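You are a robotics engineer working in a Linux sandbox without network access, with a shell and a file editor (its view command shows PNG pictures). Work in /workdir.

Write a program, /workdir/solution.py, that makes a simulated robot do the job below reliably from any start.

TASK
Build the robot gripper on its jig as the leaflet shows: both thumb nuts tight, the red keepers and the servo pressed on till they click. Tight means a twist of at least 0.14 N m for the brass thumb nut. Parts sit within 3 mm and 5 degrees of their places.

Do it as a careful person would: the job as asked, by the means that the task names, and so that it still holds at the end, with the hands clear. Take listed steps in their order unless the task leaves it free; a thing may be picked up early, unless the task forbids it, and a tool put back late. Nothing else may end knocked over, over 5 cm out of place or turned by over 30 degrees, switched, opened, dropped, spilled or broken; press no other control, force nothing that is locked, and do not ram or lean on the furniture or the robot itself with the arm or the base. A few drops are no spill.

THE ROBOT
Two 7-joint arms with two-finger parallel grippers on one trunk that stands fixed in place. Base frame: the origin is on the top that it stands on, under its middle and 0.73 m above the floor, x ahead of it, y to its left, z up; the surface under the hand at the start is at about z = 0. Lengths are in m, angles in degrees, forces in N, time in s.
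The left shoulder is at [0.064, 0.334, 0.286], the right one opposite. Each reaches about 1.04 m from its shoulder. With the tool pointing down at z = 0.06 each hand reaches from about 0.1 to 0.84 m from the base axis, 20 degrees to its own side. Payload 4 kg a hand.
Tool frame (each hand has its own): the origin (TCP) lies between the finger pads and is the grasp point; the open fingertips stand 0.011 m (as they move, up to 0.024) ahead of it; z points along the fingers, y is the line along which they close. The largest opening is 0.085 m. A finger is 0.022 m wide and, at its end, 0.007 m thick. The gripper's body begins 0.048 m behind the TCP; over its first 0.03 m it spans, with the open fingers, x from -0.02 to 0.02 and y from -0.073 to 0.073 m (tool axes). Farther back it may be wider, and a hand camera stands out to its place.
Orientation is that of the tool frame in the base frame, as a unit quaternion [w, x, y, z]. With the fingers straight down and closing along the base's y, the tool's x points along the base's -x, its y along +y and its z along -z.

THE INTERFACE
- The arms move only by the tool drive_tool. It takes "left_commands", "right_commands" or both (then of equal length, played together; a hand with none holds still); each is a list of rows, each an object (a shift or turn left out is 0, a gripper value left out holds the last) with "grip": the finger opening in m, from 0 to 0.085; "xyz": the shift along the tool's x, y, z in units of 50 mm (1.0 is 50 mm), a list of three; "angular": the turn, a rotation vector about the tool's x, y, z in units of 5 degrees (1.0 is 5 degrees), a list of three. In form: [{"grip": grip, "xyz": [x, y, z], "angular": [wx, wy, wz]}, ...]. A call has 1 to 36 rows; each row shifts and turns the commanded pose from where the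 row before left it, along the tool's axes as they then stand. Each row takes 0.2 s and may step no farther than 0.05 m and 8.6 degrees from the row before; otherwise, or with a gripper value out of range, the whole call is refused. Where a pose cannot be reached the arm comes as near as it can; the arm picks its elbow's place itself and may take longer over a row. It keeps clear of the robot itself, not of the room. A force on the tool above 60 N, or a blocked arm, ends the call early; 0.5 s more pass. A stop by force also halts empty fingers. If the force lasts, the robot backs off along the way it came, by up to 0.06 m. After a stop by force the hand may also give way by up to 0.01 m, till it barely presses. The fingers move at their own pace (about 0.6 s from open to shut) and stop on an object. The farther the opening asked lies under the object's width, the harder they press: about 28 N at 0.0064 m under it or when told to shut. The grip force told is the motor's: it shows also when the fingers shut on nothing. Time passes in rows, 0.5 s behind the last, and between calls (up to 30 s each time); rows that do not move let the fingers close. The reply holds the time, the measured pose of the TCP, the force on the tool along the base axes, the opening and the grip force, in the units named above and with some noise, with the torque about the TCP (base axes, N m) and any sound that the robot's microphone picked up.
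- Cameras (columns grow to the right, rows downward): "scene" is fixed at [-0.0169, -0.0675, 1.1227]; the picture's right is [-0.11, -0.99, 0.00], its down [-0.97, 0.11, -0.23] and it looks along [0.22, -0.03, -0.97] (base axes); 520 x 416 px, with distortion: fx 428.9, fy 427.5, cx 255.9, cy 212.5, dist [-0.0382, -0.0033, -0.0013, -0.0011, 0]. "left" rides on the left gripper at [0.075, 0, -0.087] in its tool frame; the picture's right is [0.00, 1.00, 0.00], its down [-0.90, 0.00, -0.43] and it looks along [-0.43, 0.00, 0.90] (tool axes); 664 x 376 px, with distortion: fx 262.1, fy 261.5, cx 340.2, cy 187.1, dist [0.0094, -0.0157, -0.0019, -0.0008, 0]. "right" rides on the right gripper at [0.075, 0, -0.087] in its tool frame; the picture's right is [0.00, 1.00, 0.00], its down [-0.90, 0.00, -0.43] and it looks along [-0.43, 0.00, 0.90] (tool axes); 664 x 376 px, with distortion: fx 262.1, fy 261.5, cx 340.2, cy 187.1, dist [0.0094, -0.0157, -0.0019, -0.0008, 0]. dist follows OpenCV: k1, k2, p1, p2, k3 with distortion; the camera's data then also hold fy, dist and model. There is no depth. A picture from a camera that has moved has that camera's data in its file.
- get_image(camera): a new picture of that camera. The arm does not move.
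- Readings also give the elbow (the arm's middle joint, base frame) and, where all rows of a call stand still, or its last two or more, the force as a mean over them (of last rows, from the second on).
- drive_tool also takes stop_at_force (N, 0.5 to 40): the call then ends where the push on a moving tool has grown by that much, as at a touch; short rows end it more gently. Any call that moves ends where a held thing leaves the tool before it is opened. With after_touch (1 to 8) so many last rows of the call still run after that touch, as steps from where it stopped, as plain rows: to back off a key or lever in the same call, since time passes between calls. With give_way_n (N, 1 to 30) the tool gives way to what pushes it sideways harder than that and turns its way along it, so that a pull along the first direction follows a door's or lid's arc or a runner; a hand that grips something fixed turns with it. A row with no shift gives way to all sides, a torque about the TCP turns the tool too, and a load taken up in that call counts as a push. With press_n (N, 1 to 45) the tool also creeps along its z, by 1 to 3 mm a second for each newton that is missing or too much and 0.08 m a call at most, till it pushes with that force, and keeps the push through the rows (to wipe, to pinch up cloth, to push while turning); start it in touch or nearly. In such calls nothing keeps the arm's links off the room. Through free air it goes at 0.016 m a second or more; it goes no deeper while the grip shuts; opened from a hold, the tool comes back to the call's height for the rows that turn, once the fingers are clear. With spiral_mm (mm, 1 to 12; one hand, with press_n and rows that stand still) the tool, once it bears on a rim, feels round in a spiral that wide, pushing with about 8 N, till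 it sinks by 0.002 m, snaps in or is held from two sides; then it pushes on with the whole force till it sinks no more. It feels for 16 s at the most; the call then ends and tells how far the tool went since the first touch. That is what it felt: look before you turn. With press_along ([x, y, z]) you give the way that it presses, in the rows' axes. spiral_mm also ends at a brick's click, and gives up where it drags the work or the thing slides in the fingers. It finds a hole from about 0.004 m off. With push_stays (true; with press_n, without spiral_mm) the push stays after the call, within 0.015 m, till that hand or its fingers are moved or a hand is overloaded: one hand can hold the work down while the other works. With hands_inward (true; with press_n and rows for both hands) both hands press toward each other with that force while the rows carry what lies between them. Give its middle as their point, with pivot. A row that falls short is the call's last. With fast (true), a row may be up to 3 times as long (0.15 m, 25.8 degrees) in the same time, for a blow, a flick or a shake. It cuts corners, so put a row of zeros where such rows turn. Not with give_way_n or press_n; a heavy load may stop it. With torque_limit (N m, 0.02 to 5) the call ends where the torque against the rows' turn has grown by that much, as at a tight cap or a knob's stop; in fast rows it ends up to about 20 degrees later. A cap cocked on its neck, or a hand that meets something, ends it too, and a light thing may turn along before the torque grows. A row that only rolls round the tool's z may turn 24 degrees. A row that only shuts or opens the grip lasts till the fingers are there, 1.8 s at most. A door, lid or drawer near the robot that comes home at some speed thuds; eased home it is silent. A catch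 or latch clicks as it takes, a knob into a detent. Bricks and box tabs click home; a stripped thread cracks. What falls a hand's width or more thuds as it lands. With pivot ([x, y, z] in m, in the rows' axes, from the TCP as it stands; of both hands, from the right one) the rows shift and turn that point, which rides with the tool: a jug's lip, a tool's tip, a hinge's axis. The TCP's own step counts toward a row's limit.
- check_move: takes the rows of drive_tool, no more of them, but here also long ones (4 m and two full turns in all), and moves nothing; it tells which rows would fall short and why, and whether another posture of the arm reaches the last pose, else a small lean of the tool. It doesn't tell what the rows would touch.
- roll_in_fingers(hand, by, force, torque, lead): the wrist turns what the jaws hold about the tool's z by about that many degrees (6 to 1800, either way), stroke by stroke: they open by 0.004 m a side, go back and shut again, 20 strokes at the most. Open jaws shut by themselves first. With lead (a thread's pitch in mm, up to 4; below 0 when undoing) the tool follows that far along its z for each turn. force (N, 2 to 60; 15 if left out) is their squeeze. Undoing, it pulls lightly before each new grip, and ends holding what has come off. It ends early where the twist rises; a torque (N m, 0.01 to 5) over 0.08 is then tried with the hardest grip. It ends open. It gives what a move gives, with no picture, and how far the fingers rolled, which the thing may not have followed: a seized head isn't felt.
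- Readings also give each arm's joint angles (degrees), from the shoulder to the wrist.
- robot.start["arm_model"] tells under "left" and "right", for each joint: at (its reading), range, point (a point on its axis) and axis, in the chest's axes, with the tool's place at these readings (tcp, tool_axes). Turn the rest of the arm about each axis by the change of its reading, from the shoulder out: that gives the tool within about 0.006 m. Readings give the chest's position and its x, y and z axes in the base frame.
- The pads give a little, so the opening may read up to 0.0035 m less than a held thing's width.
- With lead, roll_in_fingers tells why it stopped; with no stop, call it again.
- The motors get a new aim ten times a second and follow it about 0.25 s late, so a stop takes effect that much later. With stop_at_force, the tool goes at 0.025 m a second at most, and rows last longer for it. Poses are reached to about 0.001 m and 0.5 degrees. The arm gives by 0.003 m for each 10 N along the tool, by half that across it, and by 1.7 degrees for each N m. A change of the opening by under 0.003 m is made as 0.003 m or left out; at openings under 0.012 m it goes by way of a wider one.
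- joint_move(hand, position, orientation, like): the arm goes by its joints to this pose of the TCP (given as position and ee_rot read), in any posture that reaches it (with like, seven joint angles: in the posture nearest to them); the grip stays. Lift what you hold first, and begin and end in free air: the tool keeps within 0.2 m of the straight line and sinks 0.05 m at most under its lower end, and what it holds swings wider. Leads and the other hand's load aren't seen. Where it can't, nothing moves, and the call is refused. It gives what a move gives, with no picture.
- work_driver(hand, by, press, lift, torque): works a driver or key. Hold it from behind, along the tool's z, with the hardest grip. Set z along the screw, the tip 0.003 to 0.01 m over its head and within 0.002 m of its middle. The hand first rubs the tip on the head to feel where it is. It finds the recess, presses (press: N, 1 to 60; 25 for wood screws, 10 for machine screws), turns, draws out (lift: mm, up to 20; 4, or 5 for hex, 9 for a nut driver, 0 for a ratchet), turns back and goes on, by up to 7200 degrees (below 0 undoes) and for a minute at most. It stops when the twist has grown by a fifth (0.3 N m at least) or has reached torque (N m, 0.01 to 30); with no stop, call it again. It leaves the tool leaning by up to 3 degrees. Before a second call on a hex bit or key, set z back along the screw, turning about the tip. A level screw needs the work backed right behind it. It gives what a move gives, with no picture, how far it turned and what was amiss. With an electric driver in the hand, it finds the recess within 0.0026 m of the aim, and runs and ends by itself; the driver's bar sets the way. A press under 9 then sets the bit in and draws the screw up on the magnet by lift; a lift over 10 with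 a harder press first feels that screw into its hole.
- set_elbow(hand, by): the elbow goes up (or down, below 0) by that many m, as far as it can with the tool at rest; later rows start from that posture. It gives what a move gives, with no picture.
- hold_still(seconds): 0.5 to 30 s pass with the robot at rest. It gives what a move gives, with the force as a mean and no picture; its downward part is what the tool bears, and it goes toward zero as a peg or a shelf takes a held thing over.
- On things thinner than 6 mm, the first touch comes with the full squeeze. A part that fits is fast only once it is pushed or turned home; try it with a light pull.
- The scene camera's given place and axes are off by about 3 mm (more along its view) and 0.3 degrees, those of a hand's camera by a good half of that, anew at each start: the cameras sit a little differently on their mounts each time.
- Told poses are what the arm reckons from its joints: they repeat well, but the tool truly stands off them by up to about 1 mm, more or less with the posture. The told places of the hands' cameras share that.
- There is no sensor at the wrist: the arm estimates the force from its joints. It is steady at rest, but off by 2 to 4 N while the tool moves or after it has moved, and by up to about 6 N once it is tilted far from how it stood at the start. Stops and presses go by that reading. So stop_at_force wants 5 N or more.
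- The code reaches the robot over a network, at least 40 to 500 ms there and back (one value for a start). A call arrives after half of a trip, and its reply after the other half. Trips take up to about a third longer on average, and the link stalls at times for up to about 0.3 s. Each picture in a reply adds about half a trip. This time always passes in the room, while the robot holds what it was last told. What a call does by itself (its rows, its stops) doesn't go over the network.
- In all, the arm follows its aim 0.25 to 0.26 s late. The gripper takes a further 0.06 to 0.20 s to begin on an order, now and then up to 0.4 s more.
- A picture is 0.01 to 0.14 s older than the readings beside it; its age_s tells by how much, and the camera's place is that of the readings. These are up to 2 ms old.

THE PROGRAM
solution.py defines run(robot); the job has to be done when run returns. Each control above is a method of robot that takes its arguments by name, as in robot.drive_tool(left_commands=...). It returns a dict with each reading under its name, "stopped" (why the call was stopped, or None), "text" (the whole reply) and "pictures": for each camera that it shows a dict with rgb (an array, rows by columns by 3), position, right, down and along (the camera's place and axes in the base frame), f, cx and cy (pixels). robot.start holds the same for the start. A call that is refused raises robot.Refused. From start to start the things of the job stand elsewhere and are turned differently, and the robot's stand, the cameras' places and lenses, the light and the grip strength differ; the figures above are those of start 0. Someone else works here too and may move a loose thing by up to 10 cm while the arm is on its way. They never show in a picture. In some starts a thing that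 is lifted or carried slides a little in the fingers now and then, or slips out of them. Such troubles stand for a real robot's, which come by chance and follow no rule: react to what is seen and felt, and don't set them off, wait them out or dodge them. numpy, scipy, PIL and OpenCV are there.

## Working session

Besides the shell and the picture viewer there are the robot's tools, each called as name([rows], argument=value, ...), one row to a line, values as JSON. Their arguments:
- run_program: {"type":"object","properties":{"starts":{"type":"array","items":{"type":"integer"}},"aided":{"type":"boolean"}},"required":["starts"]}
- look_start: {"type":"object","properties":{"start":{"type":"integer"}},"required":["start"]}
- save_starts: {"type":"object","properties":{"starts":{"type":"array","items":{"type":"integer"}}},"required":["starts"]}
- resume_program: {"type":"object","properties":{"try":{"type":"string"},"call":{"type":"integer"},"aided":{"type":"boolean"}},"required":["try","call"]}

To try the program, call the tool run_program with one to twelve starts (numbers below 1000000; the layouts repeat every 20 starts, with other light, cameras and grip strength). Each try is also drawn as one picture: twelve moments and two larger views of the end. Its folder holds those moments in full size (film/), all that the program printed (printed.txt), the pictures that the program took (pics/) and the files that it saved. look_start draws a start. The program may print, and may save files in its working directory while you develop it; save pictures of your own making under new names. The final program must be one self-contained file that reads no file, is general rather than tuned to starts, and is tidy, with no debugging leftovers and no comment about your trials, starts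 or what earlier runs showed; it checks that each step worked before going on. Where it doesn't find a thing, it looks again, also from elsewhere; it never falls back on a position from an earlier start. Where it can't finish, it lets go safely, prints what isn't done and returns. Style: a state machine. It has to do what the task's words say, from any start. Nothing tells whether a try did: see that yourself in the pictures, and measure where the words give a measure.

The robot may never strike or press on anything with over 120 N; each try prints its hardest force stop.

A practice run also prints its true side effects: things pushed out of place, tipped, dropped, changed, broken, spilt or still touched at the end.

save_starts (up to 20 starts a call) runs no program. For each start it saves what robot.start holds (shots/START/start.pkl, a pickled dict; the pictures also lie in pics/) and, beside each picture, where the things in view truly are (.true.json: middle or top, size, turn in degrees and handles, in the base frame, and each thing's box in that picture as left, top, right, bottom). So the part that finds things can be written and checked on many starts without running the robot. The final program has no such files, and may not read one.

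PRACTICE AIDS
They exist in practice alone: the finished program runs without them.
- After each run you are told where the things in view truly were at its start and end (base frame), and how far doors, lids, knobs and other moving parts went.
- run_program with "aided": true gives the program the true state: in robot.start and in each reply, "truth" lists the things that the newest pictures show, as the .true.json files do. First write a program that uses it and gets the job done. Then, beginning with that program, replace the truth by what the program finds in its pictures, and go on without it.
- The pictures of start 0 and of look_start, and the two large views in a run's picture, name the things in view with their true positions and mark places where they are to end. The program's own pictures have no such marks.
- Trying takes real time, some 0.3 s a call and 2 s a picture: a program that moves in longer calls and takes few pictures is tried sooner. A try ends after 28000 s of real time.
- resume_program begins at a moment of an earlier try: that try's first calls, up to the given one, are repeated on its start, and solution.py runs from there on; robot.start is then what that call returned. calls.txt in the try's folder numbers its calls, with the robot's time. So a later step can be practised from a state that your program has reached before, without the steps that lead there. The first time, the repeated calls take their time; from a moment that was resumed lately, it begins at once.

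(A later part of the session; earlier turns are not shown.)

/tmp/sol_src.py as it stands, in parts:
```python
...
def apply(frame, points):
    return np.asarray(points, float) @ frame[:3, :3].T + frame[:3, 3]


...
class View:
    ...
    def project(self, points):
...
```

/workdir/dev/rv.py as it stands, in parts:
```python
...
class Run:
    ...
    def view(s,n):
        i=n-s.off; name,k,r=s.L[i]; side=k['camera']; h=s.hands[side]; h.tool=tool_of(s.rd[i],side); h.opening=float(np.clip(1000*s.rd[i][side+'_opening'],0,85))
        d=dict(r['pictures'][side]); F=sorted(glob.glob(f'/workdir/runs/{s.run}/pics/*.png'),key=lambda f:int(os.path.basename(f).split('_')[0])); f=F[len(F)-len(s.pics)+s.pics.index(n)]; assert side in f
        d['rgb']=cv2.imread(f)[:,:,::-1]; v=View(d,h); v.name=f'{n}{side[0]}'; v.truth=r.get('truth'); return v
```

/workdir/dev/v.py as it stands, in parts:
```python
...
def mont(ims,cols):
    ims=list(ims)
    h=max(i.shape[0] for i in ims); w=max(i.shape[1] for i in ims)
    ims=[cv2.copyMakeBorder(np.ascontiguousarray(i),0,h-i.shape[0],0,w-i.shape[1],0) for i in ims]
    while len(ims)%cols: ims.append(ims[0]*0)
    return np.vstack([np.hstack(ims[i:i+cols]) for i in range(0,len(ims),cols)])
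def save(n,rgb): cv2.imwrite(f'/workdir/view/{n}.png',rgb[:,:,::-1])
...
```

```bash
cd /workdir; grep "nut\|rolled\|TROUBLE\|TESTDROP\|roll_in" runs/020_start34/log.txt | sed 's/  */ /g' | cut -c1-250 | awk '$1>560' | head -60
```

```text
566 844s part thumb nut ([ 434. -147.5 7. ] tilt 0.00) score 0.81 (true-est [-2. -0.5 -0. ] tilt 180)
566 844s plan thumb nut right mount cost 0.47 w 19.96 31.96 hold [0. 0. 1.2] [ 0. 0. -1.] at [ 434. -148. 26.] roll 59 to [320. 21. 63.] 53
572 848s part thumb nut ([ 434.4 -148.2 7. ] tilt 0.00) score 0.71 (true-est [-2.4 0.2 -0. ] tilt 180)
572 848s plan thumb nut right mount cost 0.18 w 19.96 31.96 hold [0. 0. 1.2] [ 0. 0. -1.] at [ 434. -148. 26.] roll 58 to [320. 21. 63.] 53
584 865s short thumb nut 10.77 [-0.31 0.42 10.76] 0.13 [-1.7 -0.2 0.8]
590 875s inspect thumb nut 0.55 [ 0.04 -0.28 -1.94] [1.95 0.3 0. ] (true-est [-2.2 -2.1 -6.4] tilt 180)
596 949s ! roll_in_fingers {'fingers rolled': 720.0, 'strokes': 6}
597 949s rolled [-0.35 -1.11 2.26] 0.89 22.40 [-2.1 -0.9 0. ] [ 0.13 -0.37 -0.05] [(0.045, 3.0)]
599 1006s ! roll_in_fingers {'fingers rolled': 720.0, 'strokes': 6}
600 1006s rolled [-0.25 -1.21 2.46] 1.59 22.80 [-1.1 -1.4 -0.7] [ 0.21 -0.2 -0.01] [(0.045, -1.0)]
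602 1068s ! roll_in_fingers {'fingers rolled': 700.0, 'strokes': 5}
603 1068s rolled [-0.15 0.09 2.36] 1.54 22.40 [-1.4 0.5 -0.6] [ 0. -0.09 -0.09] [(0.045, 25.0)]
605 1131s ! roll_in_fingers {'fingers rolled': 720.0, 'strokes': 5}
606 1131s rolled [-1.65 -0.71 2.46] 1.38 27.40 [-2. -1.2 1.1] [ 0.2 -0.31 -0.07] [(0.045, 30.0)]
608 1199s ! roll_in_fingers {'fingers rolled': 720.0, 'strokes': 5}
609 1199s rolled [-1.55 -0.51 2.86] 1.30 22.80 [-2.5 0.1 -0.6] [ 0. -0.35 -0.05] [(0.045, 40.0)]
611 1266s ! roll_in_fingers {'fingers rolled': 720.0, 'strokes': 5}
612 1266s rolled [-1.25 -0.51 2.46] 0.83 27.00 [-1.8 -0.4 0.2] [ 0.08 -0.19 -0.08] [(0.045, 40.0)]
614 1333s ! roll_in_fingers {'fingers rolled': 720.0, 'strokes': 5}
615 1333s rolled [ 1.35 -1.01 -0.44] 1.04 31.90 [-1.4 -0.6 0.6] [ 0.15 -0.2 -0.06] [(0.045, 39.0)]
617 1401s ! roll_in_fingers {'fingers rolled': 720.0, 'strokes': 5}
618 1401s rolled [-1.05 -1.01 2.66] 0.98 27.00 [-0.8 -1.6 0.4] [ 0.23 -0.07 -0.13] [(0.045, 37.0)]
620 1462s ! roll_in_fingers {'fingers rolled': 428.0, 'strokes': 5}
621 1462s rolled [ 0.05 -1.41 2.36] 1.31 22.00 [-1.4 -0.5 1.3] [ 0. -0.13 -0.15] [(0.045, -51.0)]
628 1480s inspect thumb nut 0.69 [-0.01 0.07 -3.91] [-1.54 -0.83 0. ] (true-est [ 0.1 -1. -6.9] tilt 180)
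634 1540s ! roll_in_fingers {'fingers rolled': 720.0, 'strokes': 5}
635 1540s rolled [ 1.33 -2.66 1.75] 0.26 22.80 [-2.8 -0.7 0.2] [ 0.14 -0.43 -0.05] [(0.045, -40.0)]
637 1604s ! roll_in_fingers {'fingers rolled': 720.0, 'strokes': 6}
638 1604s rolled [ 0.33 -2.56 1.95] 0.47 22.00 [ 0. -0.4 -1.2] [ 0.13 0.06 -0.12] [(0.045, -38.0)]
640 1638s ! roll_in_fingers {'stopped': 'the grip shut on nothing', 'fingers rolled': 280.0, 'strokes': 3}
641 1638s rolled [-0.57 -2.96 4.35] 0.87 0.00 [-0.8 -1.1 0.9] [ 0.12 0. -0.11] [(0.045, 41.0)]
642 1639s TROUBLE stopped in row 3 (right hand): the held thing left the tool; the commanded pose is now the measured one
646 1642s inspect thumb nut 0.68 [ 0.02 -0.03 -1.54] [ 0.54 -0.99 -0. ] (true-est [-2.8 -1.6 -6.8] tilt 180)
652 1716s ! roll_in_fingers {'fingers rolled': 720.0, 'strokes': 6}
653 1716s rolled [-1.44 -1.76 2. ] 0.32 22.00 [-1.7 -0.2 -0.1] [ 0.03 -0.21 -0.02] [(0.045, 37.0)]
655 1784s ! roll_in_fingers {'fingers rolled': 720.0, 'strokes': 6}
656 1784s rolled [-1.94 -2.06 1.8 ] 0.36 22.00 [-0.5 -2.1 0.3] [ 0.29 -0.06 -0.11] [(0.045, 36.0)]
658 1847s ! roll_in_fingers {'fingers rolled': 720.0, 'strokes': 6}
659 1847s rolled [-1.64 -1.76 2.1 ] 0.67 22.00 [-0.4 -0.7 0.1] [ 0.07 -0.14 -0.05] [(0.045, 36.0)]
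661 1916s ! roll_in_fingers {'fingers rolled': 720.0, 'strokes': 6}
662 1916s rolled [-0.44 -0.86 1.9 ] 1.02 22.00 [-0.3 -1.5 -0.2] [ 0.24 0.08 -0.23] [(0.045, 35.0)]
664 1988s ! roll_in_fingers {'fingers rolled': 720.0, 'strokes': 6}
665 1988s rolled [-1.44 -1.86 2.1 ] 1.31 22.00 [-1.5 -0.8 -0.1] [ 0.16 -0.19 -0.07] [(0.045, 36.0)]
667 2051s ! roll_in_fingers {'fingers rolled': 710.0, 'strokes': 5}
668 2051s rolled [-1.14 -0.66 2. ] 1.20 22.00 [-0.2 -0.7 -0.7] [ 0.18 0.09 -0.04] [(0.045, 45.0)]
670 2123s ! roll_in_fingers {'fingers rolled': 720.0, 'strokes': 5}
671 2123s rolled [-1.54 -1.16 2.2 ] 1.53 22.00 [-0.7 -1.3 0.1] [ 0.22 -0.03 -0.02] [(0.045, 45.0)]
673 2191s ! roll_in_fingers {'fingers rolled': 720.0, 'strokes': 5}
674 2191s rolled [-0.84 -2.06 2.7 ] 1.18 22.00 [-2.4 -0.5 0. ] [ 0.08 -0.36 -0.07] [(0.045, 44.0)]
676 2259s ! roll_in_fingers {'fingers rolled': 720.0, 'strokes': 5}
677 2259s rolled [-1.74 -1.36 2. ] 0.89 22.00 [-0.2 -2. 0.1] [ 0.35 0. -0.12] [(0.045, 44.0)]
684 2276s inspect thumb nut 0.16 [-0.04 -0.02 5.86] [-0.19 -0.05 0. ] (true-est [-1.2 -1.8 -7.4] tilt 180)
693 2282s part thumb nut ([318.5 22.8 44.9] tilt 21.21) score 0.65 (true-est [ 0.5 -2.8 0.1] tilt 180)
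693 2282s plan thumb nut right mount cost 0.33 w 20.00 32.00 hold [0. 0. 6.] [ 0. 0. -1.] at [321. 15. 67.] roll -94 to [320. 21. 68.] 53
699 2287s part thumb nut ([320. 21.2 42.3] tilt 3.26) score 0.76 (true-est [-1. -1.2 2.7] tilt 180)
699 2287s plan thumb nut right mount cost 0.20 w 20.00 32.00 hold [0. 0. 3.9] [ 0. 0. -1.] at [321. 21. 64.] roll -84 to [320. 21. 66.] 53
705 2293s part thumb nut ([318.7 21.5 43.5] tilt 3.21) score 0.73 (true-est [ 0.3 -1.5 1.5] tilt 180)
705 2293s plan thumb nut right mount cost 0.22 w 19.96 31.96 hold [0. 0. 2.4] [ 0. 0. -1.] at [318. 22. 63.] roll -90 to [320. 21. 64.] 53
721 2316s short thumb nut -2.44 [-0.29 0.64 -2.42] 0.26 [-0.5 -1.2 0.9]
726 2320s inspect thumb nut 0.65 [ 0.04 0.07 -2.33] [ 0.11 -0.79 0. ] (true-est [-1.7 -1.5 -6.5] tilt 180)
```

```bash
cd /workdir; grep "nut\|rolled\|TROUBLE\|FLIP" runs/020_start23/log.txt | grep -v " plan " | sed 's/  */ /g' | cut -c1-170 | head -50
```

```text
0 0s STATE scenario nutmount [373.8 -46.9]
61 134s part thumb nut ([ 385.9 -366.7 11. ] tilt 0.00) score 0.64 (true-est [ 0.1 0.7 -0. ] tilt 0)
77 162s part thumb nut None score 0.39 [([0.513, -0.476, 0.01], 90), ([0.255, -0.068, 0.017], 20)]
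86 168s part thumb nut ([ 513. -476.5 10. ] tilt 90.00) score 0.57 (true-est [-0. 0.5 0. ] tilt 90)
92 179s part thumb nut ([ 512. -480. 10.] tilt 90.00) score 0.60 (true-est [1. 4. 0.] tilt 90)
109 207s part thumb nut ([ 465.5 -564.1 7. ] tilt 0.00) score 0.92 (true-est [ 1.5 1.1 -0. ] tilt 0)
115 219s part thumb nut ([ 466.2 -563.4 7. ] tilt 0.00) score 0.61 (true-est [ 0.8 0.4 -0. ] tilt 0)
130 248s part thumb nut ([ 413. -651.5 10. ] tilt 90.00) score 0.62 (true-est [1. 0.5 0. ] tilt 90)
136 255s part thumb nut ([ 413.9 -648.8 10. ] tilt 90.00) score 0.65 (true-est [ 0.1 -2.2 0. ] tilt 90)
153 286s part thumb nut ([ 510. -654.6 3.8] tilt 7.13) score 0.90 (true-est [-0. 1.6 3.2] tilt 0)
159 294s part thumb nut ([ 508.5 -654.8 7. ] tilt 0.00) score 0.74 (true-est [ 1.5 1.8 -0. ] tilt 0)
175 327s part thumb nut ([ 306.3 -652. 10. ] tilt 90.00) score 0.56 (true-est [1.7 1. 0. ] tilt 90)
185 350s part thumb nut ([ 306.3 -651.8 10. ] tilt 90.00) score 0.61 (true-est [1.7 0.8 0. ] tilt 90)
199 374s part thumb nut ([ 367.8 -555.6 7. ] tilt 0.00) score 0.77 []
205 382s part thumb nut ([ 365.7 -558. 7. ] tilt 0.00) score 0.67 []
224 427s part thumb nut ([ 371.9 -547.2 7. ] tilt 180.00) score 0.72 (true-est [0.1 1.2 0. ] tilt 180)
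224 427s FLIPPED thumb nut 180.00
232 441s part thumb nut ([255.3 -67.7 15.9] tilt 18.73) score 0.61 (true-est [-0.3 -0.3 1.1] tilt 20)
248 466s part thumb nut ([488.3 295.5 7. ] tilt 0.00) score 0.76 (true-est [-0.3 -0.5 -0. ] tilt 0)
639 1027s part thumb nut ([ 372.5 -548. 7. ] tilt 0.00) score 0.73 (true-est [-0.5 2. -0. ] tilt 180)
652 1049s short thumb nut -1.30 [-0.11 -0.47 -1.29] 0.57 [-0.8 0. 0.6]
657 1053s inspect thumb nut 0.65 [ 0.03 -0.22 -1.7 ] [ 0.9 -1.1 0. ] (true-est [-0.1 0.9 -5.9] tilt 180)
663 1123s ! roll_in_fingers {'fingers rolled': 720.0, 'strokes': 6}
664 1123s rolled [0.52 0.24 2.25] 0.57 27.20 [ 0.6 0. -1.5] [0.04 0.2 0.11] [(0.045, 125.0)]
666 1190s ! roll_in_fingers {'fingers rolled': 720.0, 'strokes': 6}
667 1190s rolled [0.22 0.14 2.25] 0.77 22.80 [-0.2 0.5 0. ] [0.03 0.19 0.14] [(0.045, 112.0)]
669 1257s ! roll_in_fingers {'fingers rolled': 720.0, 'strokes': 6}
670 1257s rolled [1.02 0.44 2.45] 1.08 21.60 [ 1.1 -1.2 -1.1] [0.13 0.32 0.13] [(0.045, 111.0)]
672 1320s ! roll_in_fingers {'stopped': 'the grip shut on nothing', 'fingers rolled': 652.0, 'strokes': 5}
673 1320s rolled [ 1.12 -0.46 4.65] 1.17 0.00 [1.5 0.1 0.9] [0. 0.39 0.05] [(0.045, 141.0)]
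680 1338s inspect thumb nut 0.64 [-0.03 0.01 -2. ] [ 0.19 -0.47 -0. ] (true-est [ 1.9 -1.3 -7.3] tilt 180)
686 1398s ! roll_in_fingers {'fingers rolled': 720.0, 'strokes': 5}
687 1398s rolled [ 0.83 -1.42 0.74] 0.34 21.60 [ 0.6 -0.2 -0.1] [0.11 0.21 0.13] [(0.045, 142.0)]
689 1471s ! roll_in_fingers {'fingers rolled': 720.0, 'strokes': 6}
690 1471s rolled [ 0.33 -0.92 0.94] 0.69 21.60 [-0.5 -0.1 -0.2] [-0.07 0.06 0.09] [(0.045, 142.0)]
692 1540s ! roll_in_fingers {'fingers rolled': 720.0, 'strokes': 6}
693 1540s rolled [ 0.63 -1.32 0.54] 0.99 21.60 [ 0. -1.3 -1.3] [0.17 0.17 0.07] [(0.045, 141.0)]
695 1607s ! roll_in_fingers {'fingers rolled': 720.0, 'strokes': 6}
696 1607s rolled [ 0.83 -0.72 1.04] 0.32 21.60 [1.5 0. 0. ] [ 0.02 0.29 -0.07] [(0.045, 142.0)]
698 1670s ! roll_in_fingers {'fingers rolled': 720.0, 'strokes': 6}
699 1670s rolled [ 0.33 -0.12 0.94] 1.18 21.60 [ 0. -2. -1.] [0.38 0.11 0.1 ] [(0.045, 140.0)]
706 1688s inspect thumb nut 0.64 [-0.3 -0.13 -2.73] [-0.01 -1.1 -0. ] (true-est [ 0.7 -0.3 -6.9] tilt 180)
712 1747s ! roll_in_fingers {'fingers rolled': 720.0, 'strokes': 5}
713 1747s rolled [ 0.72 -1.48 1.76] 0.34 21.60 [ 0.8 -1.2 0.3] [0.17 0.24 0.02] [(0.045, 141.0)]
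715 1820s ! roll_in_fingers {'fingers rolled': 720.0, 'strokes': 6}
716 1820s rolled [ 0.62 -1.28 1.26] 0.92 21.60 [ 0.6 -0.8 0.1] [0.21 0.16 0.11] [(0.045, 142.0)]
718 1892s ! roll_in_fingers {'fingers rolled': 720.0, 'strokes': 6}
719 1892s rolled [ 1.02 -1.38 1.66] 1.27 21.60 [-0.8 -0.6 -0.3] [ 0.16 -0.1 -0.02] [(0.045, 141.0)]
721 1953s ! roll_in_fingers {'fingers rolled': 630.0, 'strokes': 5}
722 1953s rolled [-0.08 -1.38 1.96] 1.20 21.60 [ 0.8 -0.7 -1.6] [-0.03 0.22 0.09] [(0.045, -130.0)]
```

```bash
cd /workdir; grep -h -A3 "short thumb nut" runs/01[5-8]*/log.txt runs/020*/log.txt | grep "short\|SPIRAL" | sed 's/\[ */[/; s/  */ /g' | awk '{ if ($3=="short") printf "%s ", $6; else printf "(sp %s) ", $6 }'; echo; grep -h "inspect thumb nut" runs/01[78]*/log.txt runs/020_start{20,21,28,32,37}/log.txt | sed 's/\[ */[/; s/  */ /g' | awk '{printf "%s ", $9}'; echo; for r in runs/01[78]*/log.txt runs/020_start{20,21,28,32,37}/log.txt; do grep "STATE tighten\|roll_in_f" $r | awk '{ if ($3=="STATE") printf " "; else if ($0~/torque/) printf "T"; else if ($0~/stopped/) printf "x"; else printf "." }'; done; echo; grep -n "def nut_solids" -A8 src/c1_parts.py; cd dev; python3 - <<'E'
from sim import *
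ims=[]
for r,ns,c in (('020_start34',(563,566,572),(434,-148,7)),('020_start23',(224,636,639),(372,-547,7)),('020_start23',(58,61),(386,-366,11)),('020_start23',(109,112,115),(466,-563,7)),('020_start34',(576,581),None),('020_start23',(643,648),None)):
    R=Run(r)
    for n in ns:
        n=min(R.pics,key=lambda k:abs(k-n)); v=R.view(n); p=np.array(c,float) if c else apply(v.tool,(0,0,18))
        F=sorted(glob.glob(f'/workdir/runs/{r}/pics/*.png'),key=lambda f:int(os.path.basename(f).split('_')[0])); im=cv2.imread(F[len(F)-len(R.pics)+R.pics.index(n)])[:,:,::-1]
        u,w=v.project(p).round().astype(int).ravel(); im=np.pad(im,((50,50),(50,50),(0,0)))[w+10:w+90,u+10:u+90]
        im=cv2.resize(im,(280,280),interpolation=cv2.INTER_CUBIC); cv2.putText(im,f'{r[-2:]} {n}',(2,14),0,.5,(255,255,255)); ims.append(im)
save('a',mont(ims,6))
E
```

```text
4.78 4.53 4.60 3.71 5.37 5.68 4.49 6.55 4.35 4.67 5.82 4.16 5.32 5.52 4.98 5.36 5.47 5.72 4.76 4.77 5.98 5.07 5.91 5.47 6.12 4.27 5.10 5.23 5.72 4.55 5.52 5.57 5.82 6.89 5.62 5.27 5.93 5.79 5.99 6.01 6.13 4.38 5.15 8.69 (sp 4.79]) 5.62 4.82 4.86 9.11 (sp 5.22]) 5.17 -1.30 5.71 5.95 5.74 6.20 10.77 (sp -1.54]) -2.44 10.05 (sp -2.96]) -3.48 -2.32 5.68 5.27 
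5.19] 0.75] 0.26] 6.06] 0.47] 5.78] -0.49] 5.99] -0.2 4.83] -1.18] 5.8 -0.33] 5.09] 0.13] 5.73] -0.11] 5.89] -0.72] 5.97] -0.06] 6.04] -0.81] 6.06] -0.58] 5.19] -1.41] 5.36] -0.4 6.05] -0.03] 5.13] -0.16] 6.01] 0.3 5.59] 0.32] 6.2 0.04] 5.64] -0.3 5.9 -0.25] 5.08] -0.05] 5.98] 0.12] 4.32] -1.76] 4.86] -0.76] 5.23] -1.02] 5.22] -0.69] 5.84] 0.18] 5.93] 0.59] 5.78] -0.61] 5.74] -0.29] 5.46] -1.24] 5.3 -0.17] 5.22] -1.68] 5.66] -0.39] 6.02] -0.61] 5.86] -0.28] 6.21] 0.01] 5.88] 0.45] 6.29] -0.51] 5.97] -0.44] 5.38] -0.45] 5.59] -0.1 5.53] -0.38] 5.9 -0.49] 4.86] 0.33] 5.92] 0.27] 
 ..x TT ...TT ...TT ...TTT. ...TT ...TTTT. ...TT ...TT ...TT ...TT ...TT ...TT ...TT ...TT ...TT ...TT ...TT ...TT ...TT ...TT ...TT ...TT ...TT ...TT ...TT ...TT ...TT ...TT ...TT ...TT ...TT ...TT ...TT ...TT ...TT ...TT ...TT ...TT ...TT ...TT ...TT ...TT ...TT ...TT ...TT ...TT ...TT
132:def nut_solids():
133-    return [Solid(circle(0, 0, 10), 3.2, 14, "brass", bores([(0, 0)], 3.6)),
134-            Solid(circle(0, 0, 7), 0, 3.2, "brass", bores([(0, 0)], 3.6))]
135-
136-
137-def servo_solids():
138-    """The servo, with its plug last."""
139-    body = rectangle(-19.35, 19.35, -9.9, 9.9)
140-    return [Solid(body, 0, 15.8, "black"), Solid(body, 15.8, 27.2, "blue"), Solid(body, 27.2, 36.1, "metal"),
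models 1.3118157386779785
```

View /workdir/view/a.png

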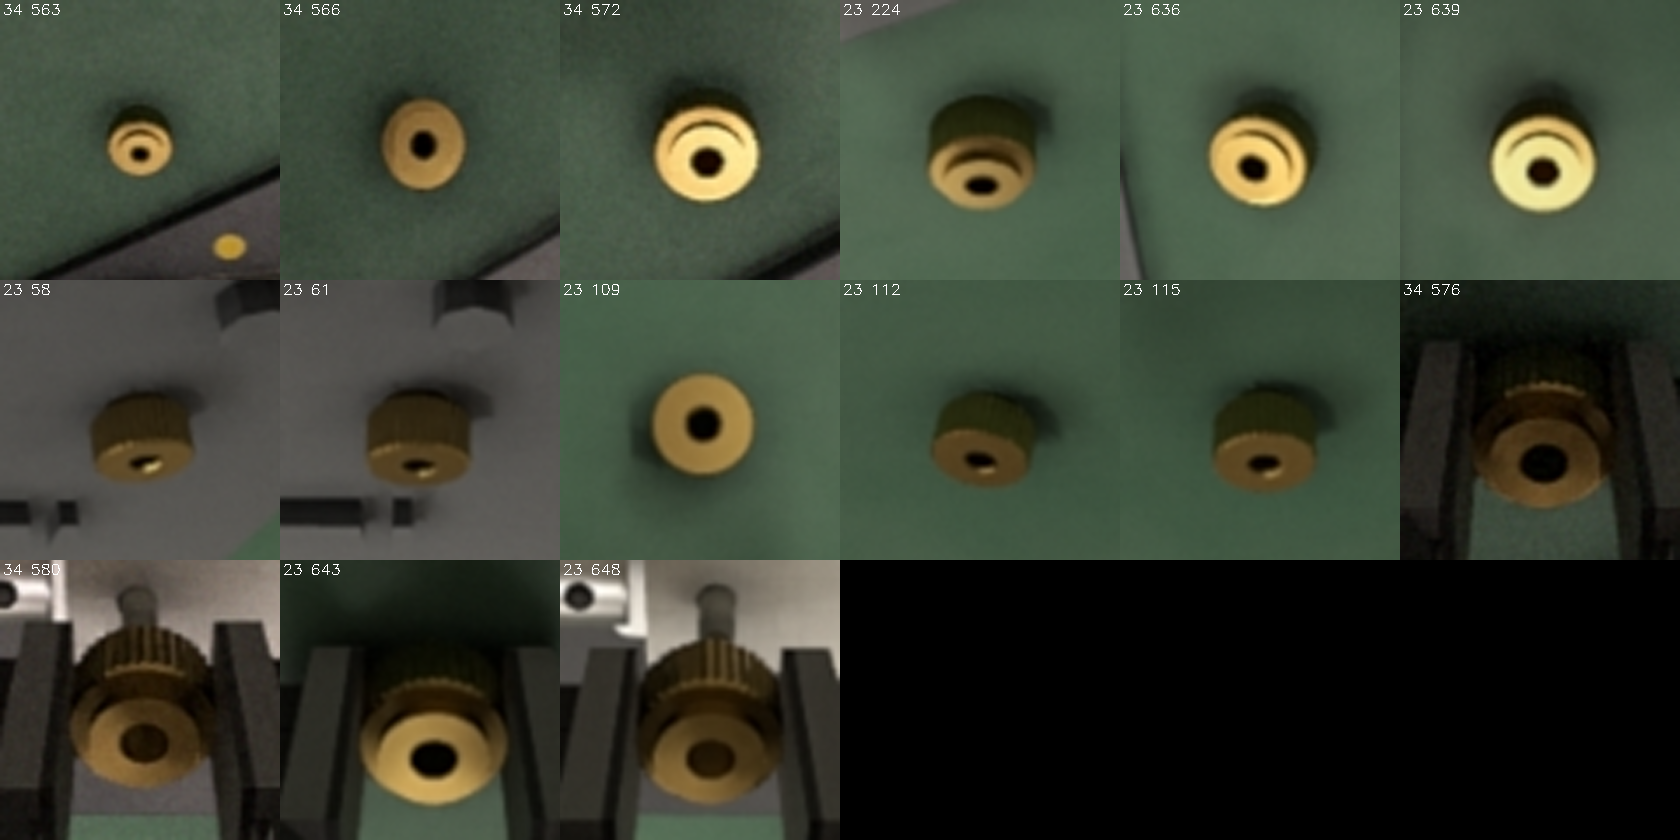

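```bash
cd /workdir; ls; wc -l src/*.py; cat src/i_machine.py
```

```text
dev
pics
runs
shots
solution.py
src
start0
view
   104 src/a_geometry.py
   200 src/b_shapes.py
    55 src/c0_gripper.py
   143 src/c1_parts.py
   117 src/c2_kinds.py
   263 src/d_vision.py
   209 src/e_search.py
   192 src/f_arm.py
   177 src/g_workplace.py
   298 src/h_planner.py
   348 src/i_machine.py
  2106 total


# ---------------------------------------------------------------- the job, as a state machine

class Assembler:
    """Each state is a method that does one thing, checks it and returns the next state.

    survey -> choose -> approach -> grasp -> carry -> align -> insert -> inspect -> press or tighten -> choose
    A part that lies badly or in the way, or that is held badly, goes by put_aside and lay_down instead.
    A lost part leads to search, a move that goes wrong to recover, and the end is always finish.
    """
    TWISTS = (0.22,) * 5 + (0.19,) * 2 + (0.165,) * 2
    MOST_ATTEMPTS, MOST_SURVEYS, MOST_TROUBLES = 30, 9, 30

    def __init__(self, robot):
        readings = dict(robot.start)
        self.arms = [Arm(robot, side, readings) for side in ("left", "right")]
        self.mishaps, self.refusals = (Interrupted, robot.Refused), (NoWay, robot.Refused)
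        self.place = Workplace([arm.shoulder for arm in self.arms])
        self.planner = Planner(self.place, self.arms)
        self.arm, self.plan, self.load, self.goal = self.arms[0], None, None, np.eye(4)
        self.surveys, self.troubles, self.attempts = 0, 0, collections.Counter()

    def run(self):
        state = self.choose
        while state:
            log('STATE', state.__name__)  # DEV
            try:
                state = state()
            except self.mishaps as trouble:
                print(f"Trouble in state '{state.__name__}': {trouble}")
                log('TROUBLE', trouble)  # DEV
                self.troubles += 1
                state = self.recover if self.troubles < self.MOST_TROUBLES else self.finish

    # ------------------------------------------------------------ what several states do

    def travel(self, arm, goal, opening=None):
        """Brings a hand to a pose, with the other arm out of the way."""
        other = self.arms[arm is self.arms[0]]
        if gap(other.tool, other.parking())[0] > 30:
            self.go(other, other.parking())
        self.go(arm, goal, opening)

    def go(self, arm, goal, opening=None):
        self.arm, load = arm, self.load if self.load and arm is self.plan.arm else None
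        if load:
            load.pose = arm.tool @ inverse(self.plan.hold)
        routes = self.planner.routes(arm, goal, arm.opening if opening is None else opening, load)
        for i, path in enumerate(itertools.islice(routes, 4)):
            if arm.can_follow(path) or (i == 0 and arm.raise_elbow() and arm.can_follow(path)):
                return arm.move(*path, step=25 if load else 49, opening=opening)
            log('CANNOT FOLLOW')  # DEV
        raise NoWay("the arm finds no way there")

    def straighten(self, arm):
        """Takes an empty hand up into free air and gives its arm the posture that all plans reckon with."""
        with contextlib.suppress(*self.refusals):
            log('STRAIGHTEN', arm.side, arm.read('joint angles'))  # DEV
            self.travel(arm, arm.poise(np.copysign(110, arm.wound())))
            arm.straighten()
            log('  now', arm.read('joint angles'), arm.contorted())  # DEV

    def views_from(self, stops):
        """Pictures from those of the stops that the arms can get to."""
        views = []
        for arm, tool, opening in stops:
            with contextlib.suppress(NoWay):
                self.travel(arm, tool, opening)
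                views.append(arm.look())
        if not views:
            raise NoWay("there is no place to look from")
        return views

    def sees_load(self, view):
        """Finds in a picture how the part lies between the jaws; tells whether it is seen there."""
        plan = self.plan
        expected = view.tool @ inverse(plan.hold)
        fit = held_fit(plan.part.kind, expected, view, self.place.screens(expected[:3, 3], [plan.part]))
        log_held(plan, fit, expected)  # DEV
        if not plan.arm.grips:
            raise Interrupted(f"the {plan.part.kind.name} has left the hand")
        if fit.score > 0.25:
            plan.part.pose, plan.hold = fit.pose, inverse(fit.pose) @ view.tool
        return fit.score > 0.25

    def let_go(self, play):
        plan = self.plan
        plan.part.pose, self.load = plan.arm.tool @ inverse(plan.hold), None
        plan.arm.grip(min(plan.width + 2 * play, WIDEST))
        plan.arm.move(backed(plan.arm.tool, 12), backed(plan.arm.tool, 45))

    # ------------------------------------------------------------ states: finding the next part

    def survey(self):
        """Sweeps both hand cameras over the table, along another line each time."""
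        ahead, aside = ((340, 0), (280, 90), (380, -70))[self.surveys % 3]
        self.surveys += 1
        stops = []
        for arm in self.arms:
            for yaw, y in ((90, -80), (90, 170), (90, 420), (-90, 670), (-90, 420), (-90, 170)):
                camera = pose((ahead, arm.sign * min(y + aside, 670), 320), tool_down(arm.sign * yaw))
                stops.append((arm, camera @ pose(-CAMERA_PLACE), WIDEST))
        views = self.views_from(stops)
        if self.place.jig.pose is None and not self.place.find_bench(views):
            return self.choose
        self.place.refresh(views)
        self.place.find_parts(views)
        return self.survey if self.place.missing() and self.surveys == 1 else self.choose

    def choose(self):
        """Takes the next step of the leaflet."""
        checkpoint(self)  # DEV
        part = self.place.next_part()
        self.attempts[part] += 1
        if part is None or self.attempts[part] > self.MOST_ATTEMPTS:
            return self.finish
        for arm in filter(Arm.contorted, self.arms):
            self.straighten(arm)
        if any(other.just_lost for other in self.place.parts):
            return self.search
        if part.pose is None:
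            return self.survey if self.surveys < self.MOST_SURVEYS else self.finish
        if part.mounted:
            return self.inspect
        self.plan = self.planner.plan_for(part)
        if self.plan is None:
            log('NO PLAN', part.kind.name)  # DEV
            part.lose()
            return self.search
        return self.approach

    def search(self):
        """Looks round the place where a lost part was last seen, and then over the whole table."""
        part = next(part for part in self.place.parts if part.just_lost)
        part.just_lost = False
        views = self.views_from(self.planner.vantages(apply(part.former, part.shape.centre)))
        self.place.refresh(views)
        self.place.find_parts(views)
        log_part(part)  # DEV
        return self.survey if part.pose is None and self.surveys < self.MOST_SURVEYS else self.choose

    def approach(self):
        """Looks at the part from two places close by, and plans again on what that shows."""
        place, part, self.goal = self.place, self.plan.part, self.plan.pick
        log_plan(self.plan)  # DEV
        views = self.views_from(self.planner.lookouts(self.plan))
        place.refit(part, views)
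        measured = part.pose is not None
        place.refresh(views, [part])
        place.find_parts(views)
        log_part(part)  # DEV
        wanted = place.next_part()
        self.plan = self.planner.plan_for(wanted) if measured and wanted.pose is not None else None
        if self.plan is None or self.plan.part is not part:
            return self.choose
        distance, twist = gap(self.arm.tool, backed(self.plan.pick))
        return self.grasp if (distance < 45 and twist < 35) or self.attempts[wanted] % 3 == 0 else self.choose

    # ------------------------------------------------------------ states: handling it

    def grasp(self):
        """Lowers the open jaws round the part, shuts them, sees that they have it and lifts it."""
        plan = self.plan
        arm, self.goal = plan.arm, plan.pick
        log_plan(plan)  # DEV
        hover = backed(self.goal)
        if max(gap(arm.tool, hover)) > 10:
            self.travel(arm, hover)
        arm.move(hover, opening=plan.opening)
        if arm.feel(self.goal, 8) < 2:
            arm.grip(0)
            log('closed', arm.opening, plan.width, gap(arm.tool, self.goal), arm.read('gripper_force'))  # DEV
            plan.hold = inverse(plan.part.pose) @ arm.tool
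            if arm.grips and -6 < arm.opening - plan.width < 3 and self.sees_load(arm.look()):
                self.load = plan.part
                if arm.feel(shifted(arm.tool, 14 * Z), 20, 7) < 4:
                    return self.carry if plan.mounting else self.put_aside
                self.load = None
        log('GRASP FAILED', gap(arm.tool, self.goal))  # DEV
        self.planner.failures.append((arm, self.goal))
        arm.move(hover, step=23, opening=max(plan.opening, min(arm.opening + 6 * arm.grips, WIDEST)))
        return self.choose

    def carry(self):
        """Brings the part over its seat."""
        plan = self.plan
        self.goal = plan.target @ plan.hold
        self.travel(plan.arm, shifted(self.goal, (plan.part.kind.entry + 10) * Z))
        return self.align

    def put_aside(self):
        """Brings the part over a free spot on the table."""
        plan = self.plan
        for _, target in itertools.islice(self.planner.free_spots(plan), 15):
            plan.target, self.goal = target, target @ plan.hold
            with contextlib.suppress(NoWay):
                self.travel(plan.arm, shifted(self.goal, 25 * Z))
                return self.lay_down
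        raise NoWay("there is no free spot on the table")

    def lay_down(self):
        """Sets the part on the table, lets it go and sees how it has come to rest."""
        plan, place = self.plan, self.place
        arm, part = plan.arm, plan.part
        self.sees_load(arm.look())
        meant, landing = Body(part.shape, plan.target), Body(part.shape, self.goal @ inverse(plan.hold))
        if np.abs(landing.cloud - meant.cloud).max() > 6 and plan.misses < 5:
            plan.misses += 1
            return self.put_aside
        arm.feel(shifted(self.goal, (meant.cloud[:, 2].min() - landing.cloud[:, 2].min()) * Z), 6, 4)
        self.let_go(8)
        part.places_left.append(plan.origin)
        place.refit(part, self.views_from(self.planner.lookouts(plan)[-1:]))
        log_part(part)  # DEV
        return self.choose

    # ------------------------------------------------------------ states: mounting it

    def align(self):
        """Lines the part up over its pins, by one picture that shows both."""
        plan, place = self.plan, self.place
        arm, entry = plan.arm, plan.part.kind.entry
        for _ in range(4):
            view = arm.look()
            if not (self.sees_load(view) and self.planner.can_mount(plan)):
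                break
            self.goal = place.jig_in(view) @ inverse(place.jig.pose) @ plan.target @ plan.hold
            self.goal = aim_error(self)  # DEV
            hover = shifted(self.goal, (entry + 10) * Z)
            if max(gap(arm.tool, hover)) < 4:
                arm.settle(shifted(self.goal, (entry + 2.5) * Z))
                return self.insert
            arm.move(hover, step=20)
        return self.put_aside

    def insert(self):
        """Lowers the part over its pins, feeling round for them if it does not go down at once."""
        plan = self.plan
        arm, kind = plan.arm, plan.part.kind
        for hand in self.arms:
            hand.clicked = False
        rise = arm.feel(shifted(self.goal, -3 * Z), 8, 4) - 3
        log('short', kind.name, rise, arm.tool[:3, 3] - self.goal[:3, 3], gap(arm.tool, self.goal)[1], arm.read('force'))  # DEV
        if rise > kind.standing + SEATED:
            arm.push(8, [{}] * 3, spiral_mm=4)
            log('SPIRAL', arm.tool[:3, 3] - self.goal[:3, 3], gap(arm.tool, self.goal)[1], arm.read('force'))  # DEV
            rise = arm.tool[2, 3] - self.goal[2, 3]
        plan.misses += rise > kind.standing + SEATED
        if rise < kind.standing + SEATED or (plan.misses > 1 and rise < kind.entry - 4):
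            plan.part.mounted = True
            self.let_go(RELEASE_GAP)
            return self.inspect
        log('MISS')  # DEV
        arm.move(shifted(arm.tool, (kind.entry + 10 - rise) * Z), step=8)
        return self.align if plan.misses < 3 else self.put_aside

    def inspect(self):
        """Sees in a picture, or else in two, whether the part sits on its pins and how high."""
        place, part = self.place, self.place.next_part()
        arm, tool = self.planner.overhead(part)
        self.goal, views = tool, self.views_from([(arm, tool, WIDEST)])
        seat = place.jig_in(views[0]) @ part.seat
        if not place.refit_seated(part, seat, views[0]):
            place.refit(part, self.views_from([(arm, tool @ pose((0, y, -15)), WIDEST) for y in (-50, 50, 0)]))
            log('SECOND LOOK', part.rise_over(seat)); log_part(part)  # DEV
        rise = part.rise_over(seat)
        part.mounted, part.driven = rise < part.kind.standing + SEATED, part.driven and rise < SEATED
        if not part.mounted:
            return self.choose
        part.pose, self.goal = place.jig.pose @ part.seat, pose(apply(seat, part.shape.centre * [1, 1, 0]), tool[:3, :3])
        part.fixed = part.driven or part.kind.fixing == "set"
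        return self.choose if part.fixed else self.tighten if part.kind.round else self.press

    def press(self):
        """Pushes the part home with the shut fingertips, till it clicks or is felt to have sunk."""
        arm, part = self.arm, self.place.next_part()
        home = shifted(self.goal, (part.shape.high[2] + fingertip(0)) * Z)

        def touch():
            arm.move(shifted(home, 9 * Z), step=20, opening=0)
            return arm.feel(shifted(home, -6 * Z), 6, 4)

        height = touch()
        for force in (32, 44):
            if not part.fixed:
                arm.push(force, [{}] * 10)
                log('pressed', height - 6, arm.tool[:3, 3] - home[:3, 3])  # DEV
                part.fixed = any(hand.clicked for hand in self.arms) or height - touch() > 1
        arm.move(shifted(home, 30 * Z), step=20)
        return self.choose if part.fixed else self.reject

    def reject(self):
        """A part that sits on its pins but does not go home is the wrong way round, and has to come off again."""
        part = self.place.next_part()
        part.pose, part.mounted = part.pose @ part.kind.reversal, False
        return self.choose

    def tighten(self):
        """Runs the nut down its stud, with the fingertips just over the servo's pocket, till it is twice found tight."""
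        arm, part = self.arm, self.place.next_part()
        grip, stops = shifted(self.goal, (8.7 + fingertip(20)) * Z), 0
        arm.move(shifted(grip, 22 * Z), step=20, opening=30)
        arm.settle(shifted(grip, 16 * Z))
        for twist in self.TWISTS:
            if stops == 2 or arm.opening < 15 or arm.feel(pose(grip[:3, 3], arm.tool[:3, :3]), 8) > 3:
                break
            reply = arm.call("roll_in_fingers", hand=arm.side, by=720, torque=twist, lead=0.2)
            stops = stops + 1 if "torque" in str(reply["stopped"]) else 0
            log('rolled', arm.tool[:3, 3] - grip[:3, 3], angle(arm.tool[:3, 2], -Z), arm.opening, arm.read('force'), arm.read('moment'), nut_truth(arm, part))  # DEV
        part.driven = stops == 2
        arm.move(shifted(arm.tool, 30 * Z), step=20, opening=30 if arm.grips else None)
        return self.choose

    # ------------------------------------------------------------ states: trouble and the end

    def recover(self):
        """Finds out whether the hand still has its part, and lifts it clear."""
        arm = self.arm
        arm.drive([{}, {}])
        if self.load and not self.plan.arm.grips:
            self.load.pose = self.plan.arm.tool @ inverse(self.plan.hold)
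            self.load.lose()
            self.load = None
        else:
            self.planner.failures.append((arm, self.goal))
        if arm.grips and not self.load:
            arm.grip(min(arm.opening + 8, WIDEST))
        if arm.tool[2, 3] < 105:
            arm.feel(pose((*arm.tool[:2, 3], 110), arm.tool[:3, :3]), 20)
        return self.put_aside if self.load else self.choose

    def finish(self):
        """Sets down what is still held, takes both hands clear and tells what is not done."""
        if self.load:
            with contextlib.suppress(*self.mishaps):
                arm = self.plan.arm
                arm.feel(pose((*arm.tool[:2, 3], 20), arm.tool[:3, :3]), 6)
                self.let_go(RELEASE_GAP)
        for arm in self.arms:
            with contextlib.suppress(*self.mishaps):
                self.go(arm, arm.parking())
        undone = [part.kind.name for part in self.place.parts if not part.fixed]
        print("Not done: " + ", ".join(undone) if undone else "The gripper is built.")


def run(robot):
    Assembler(robot).run()
```

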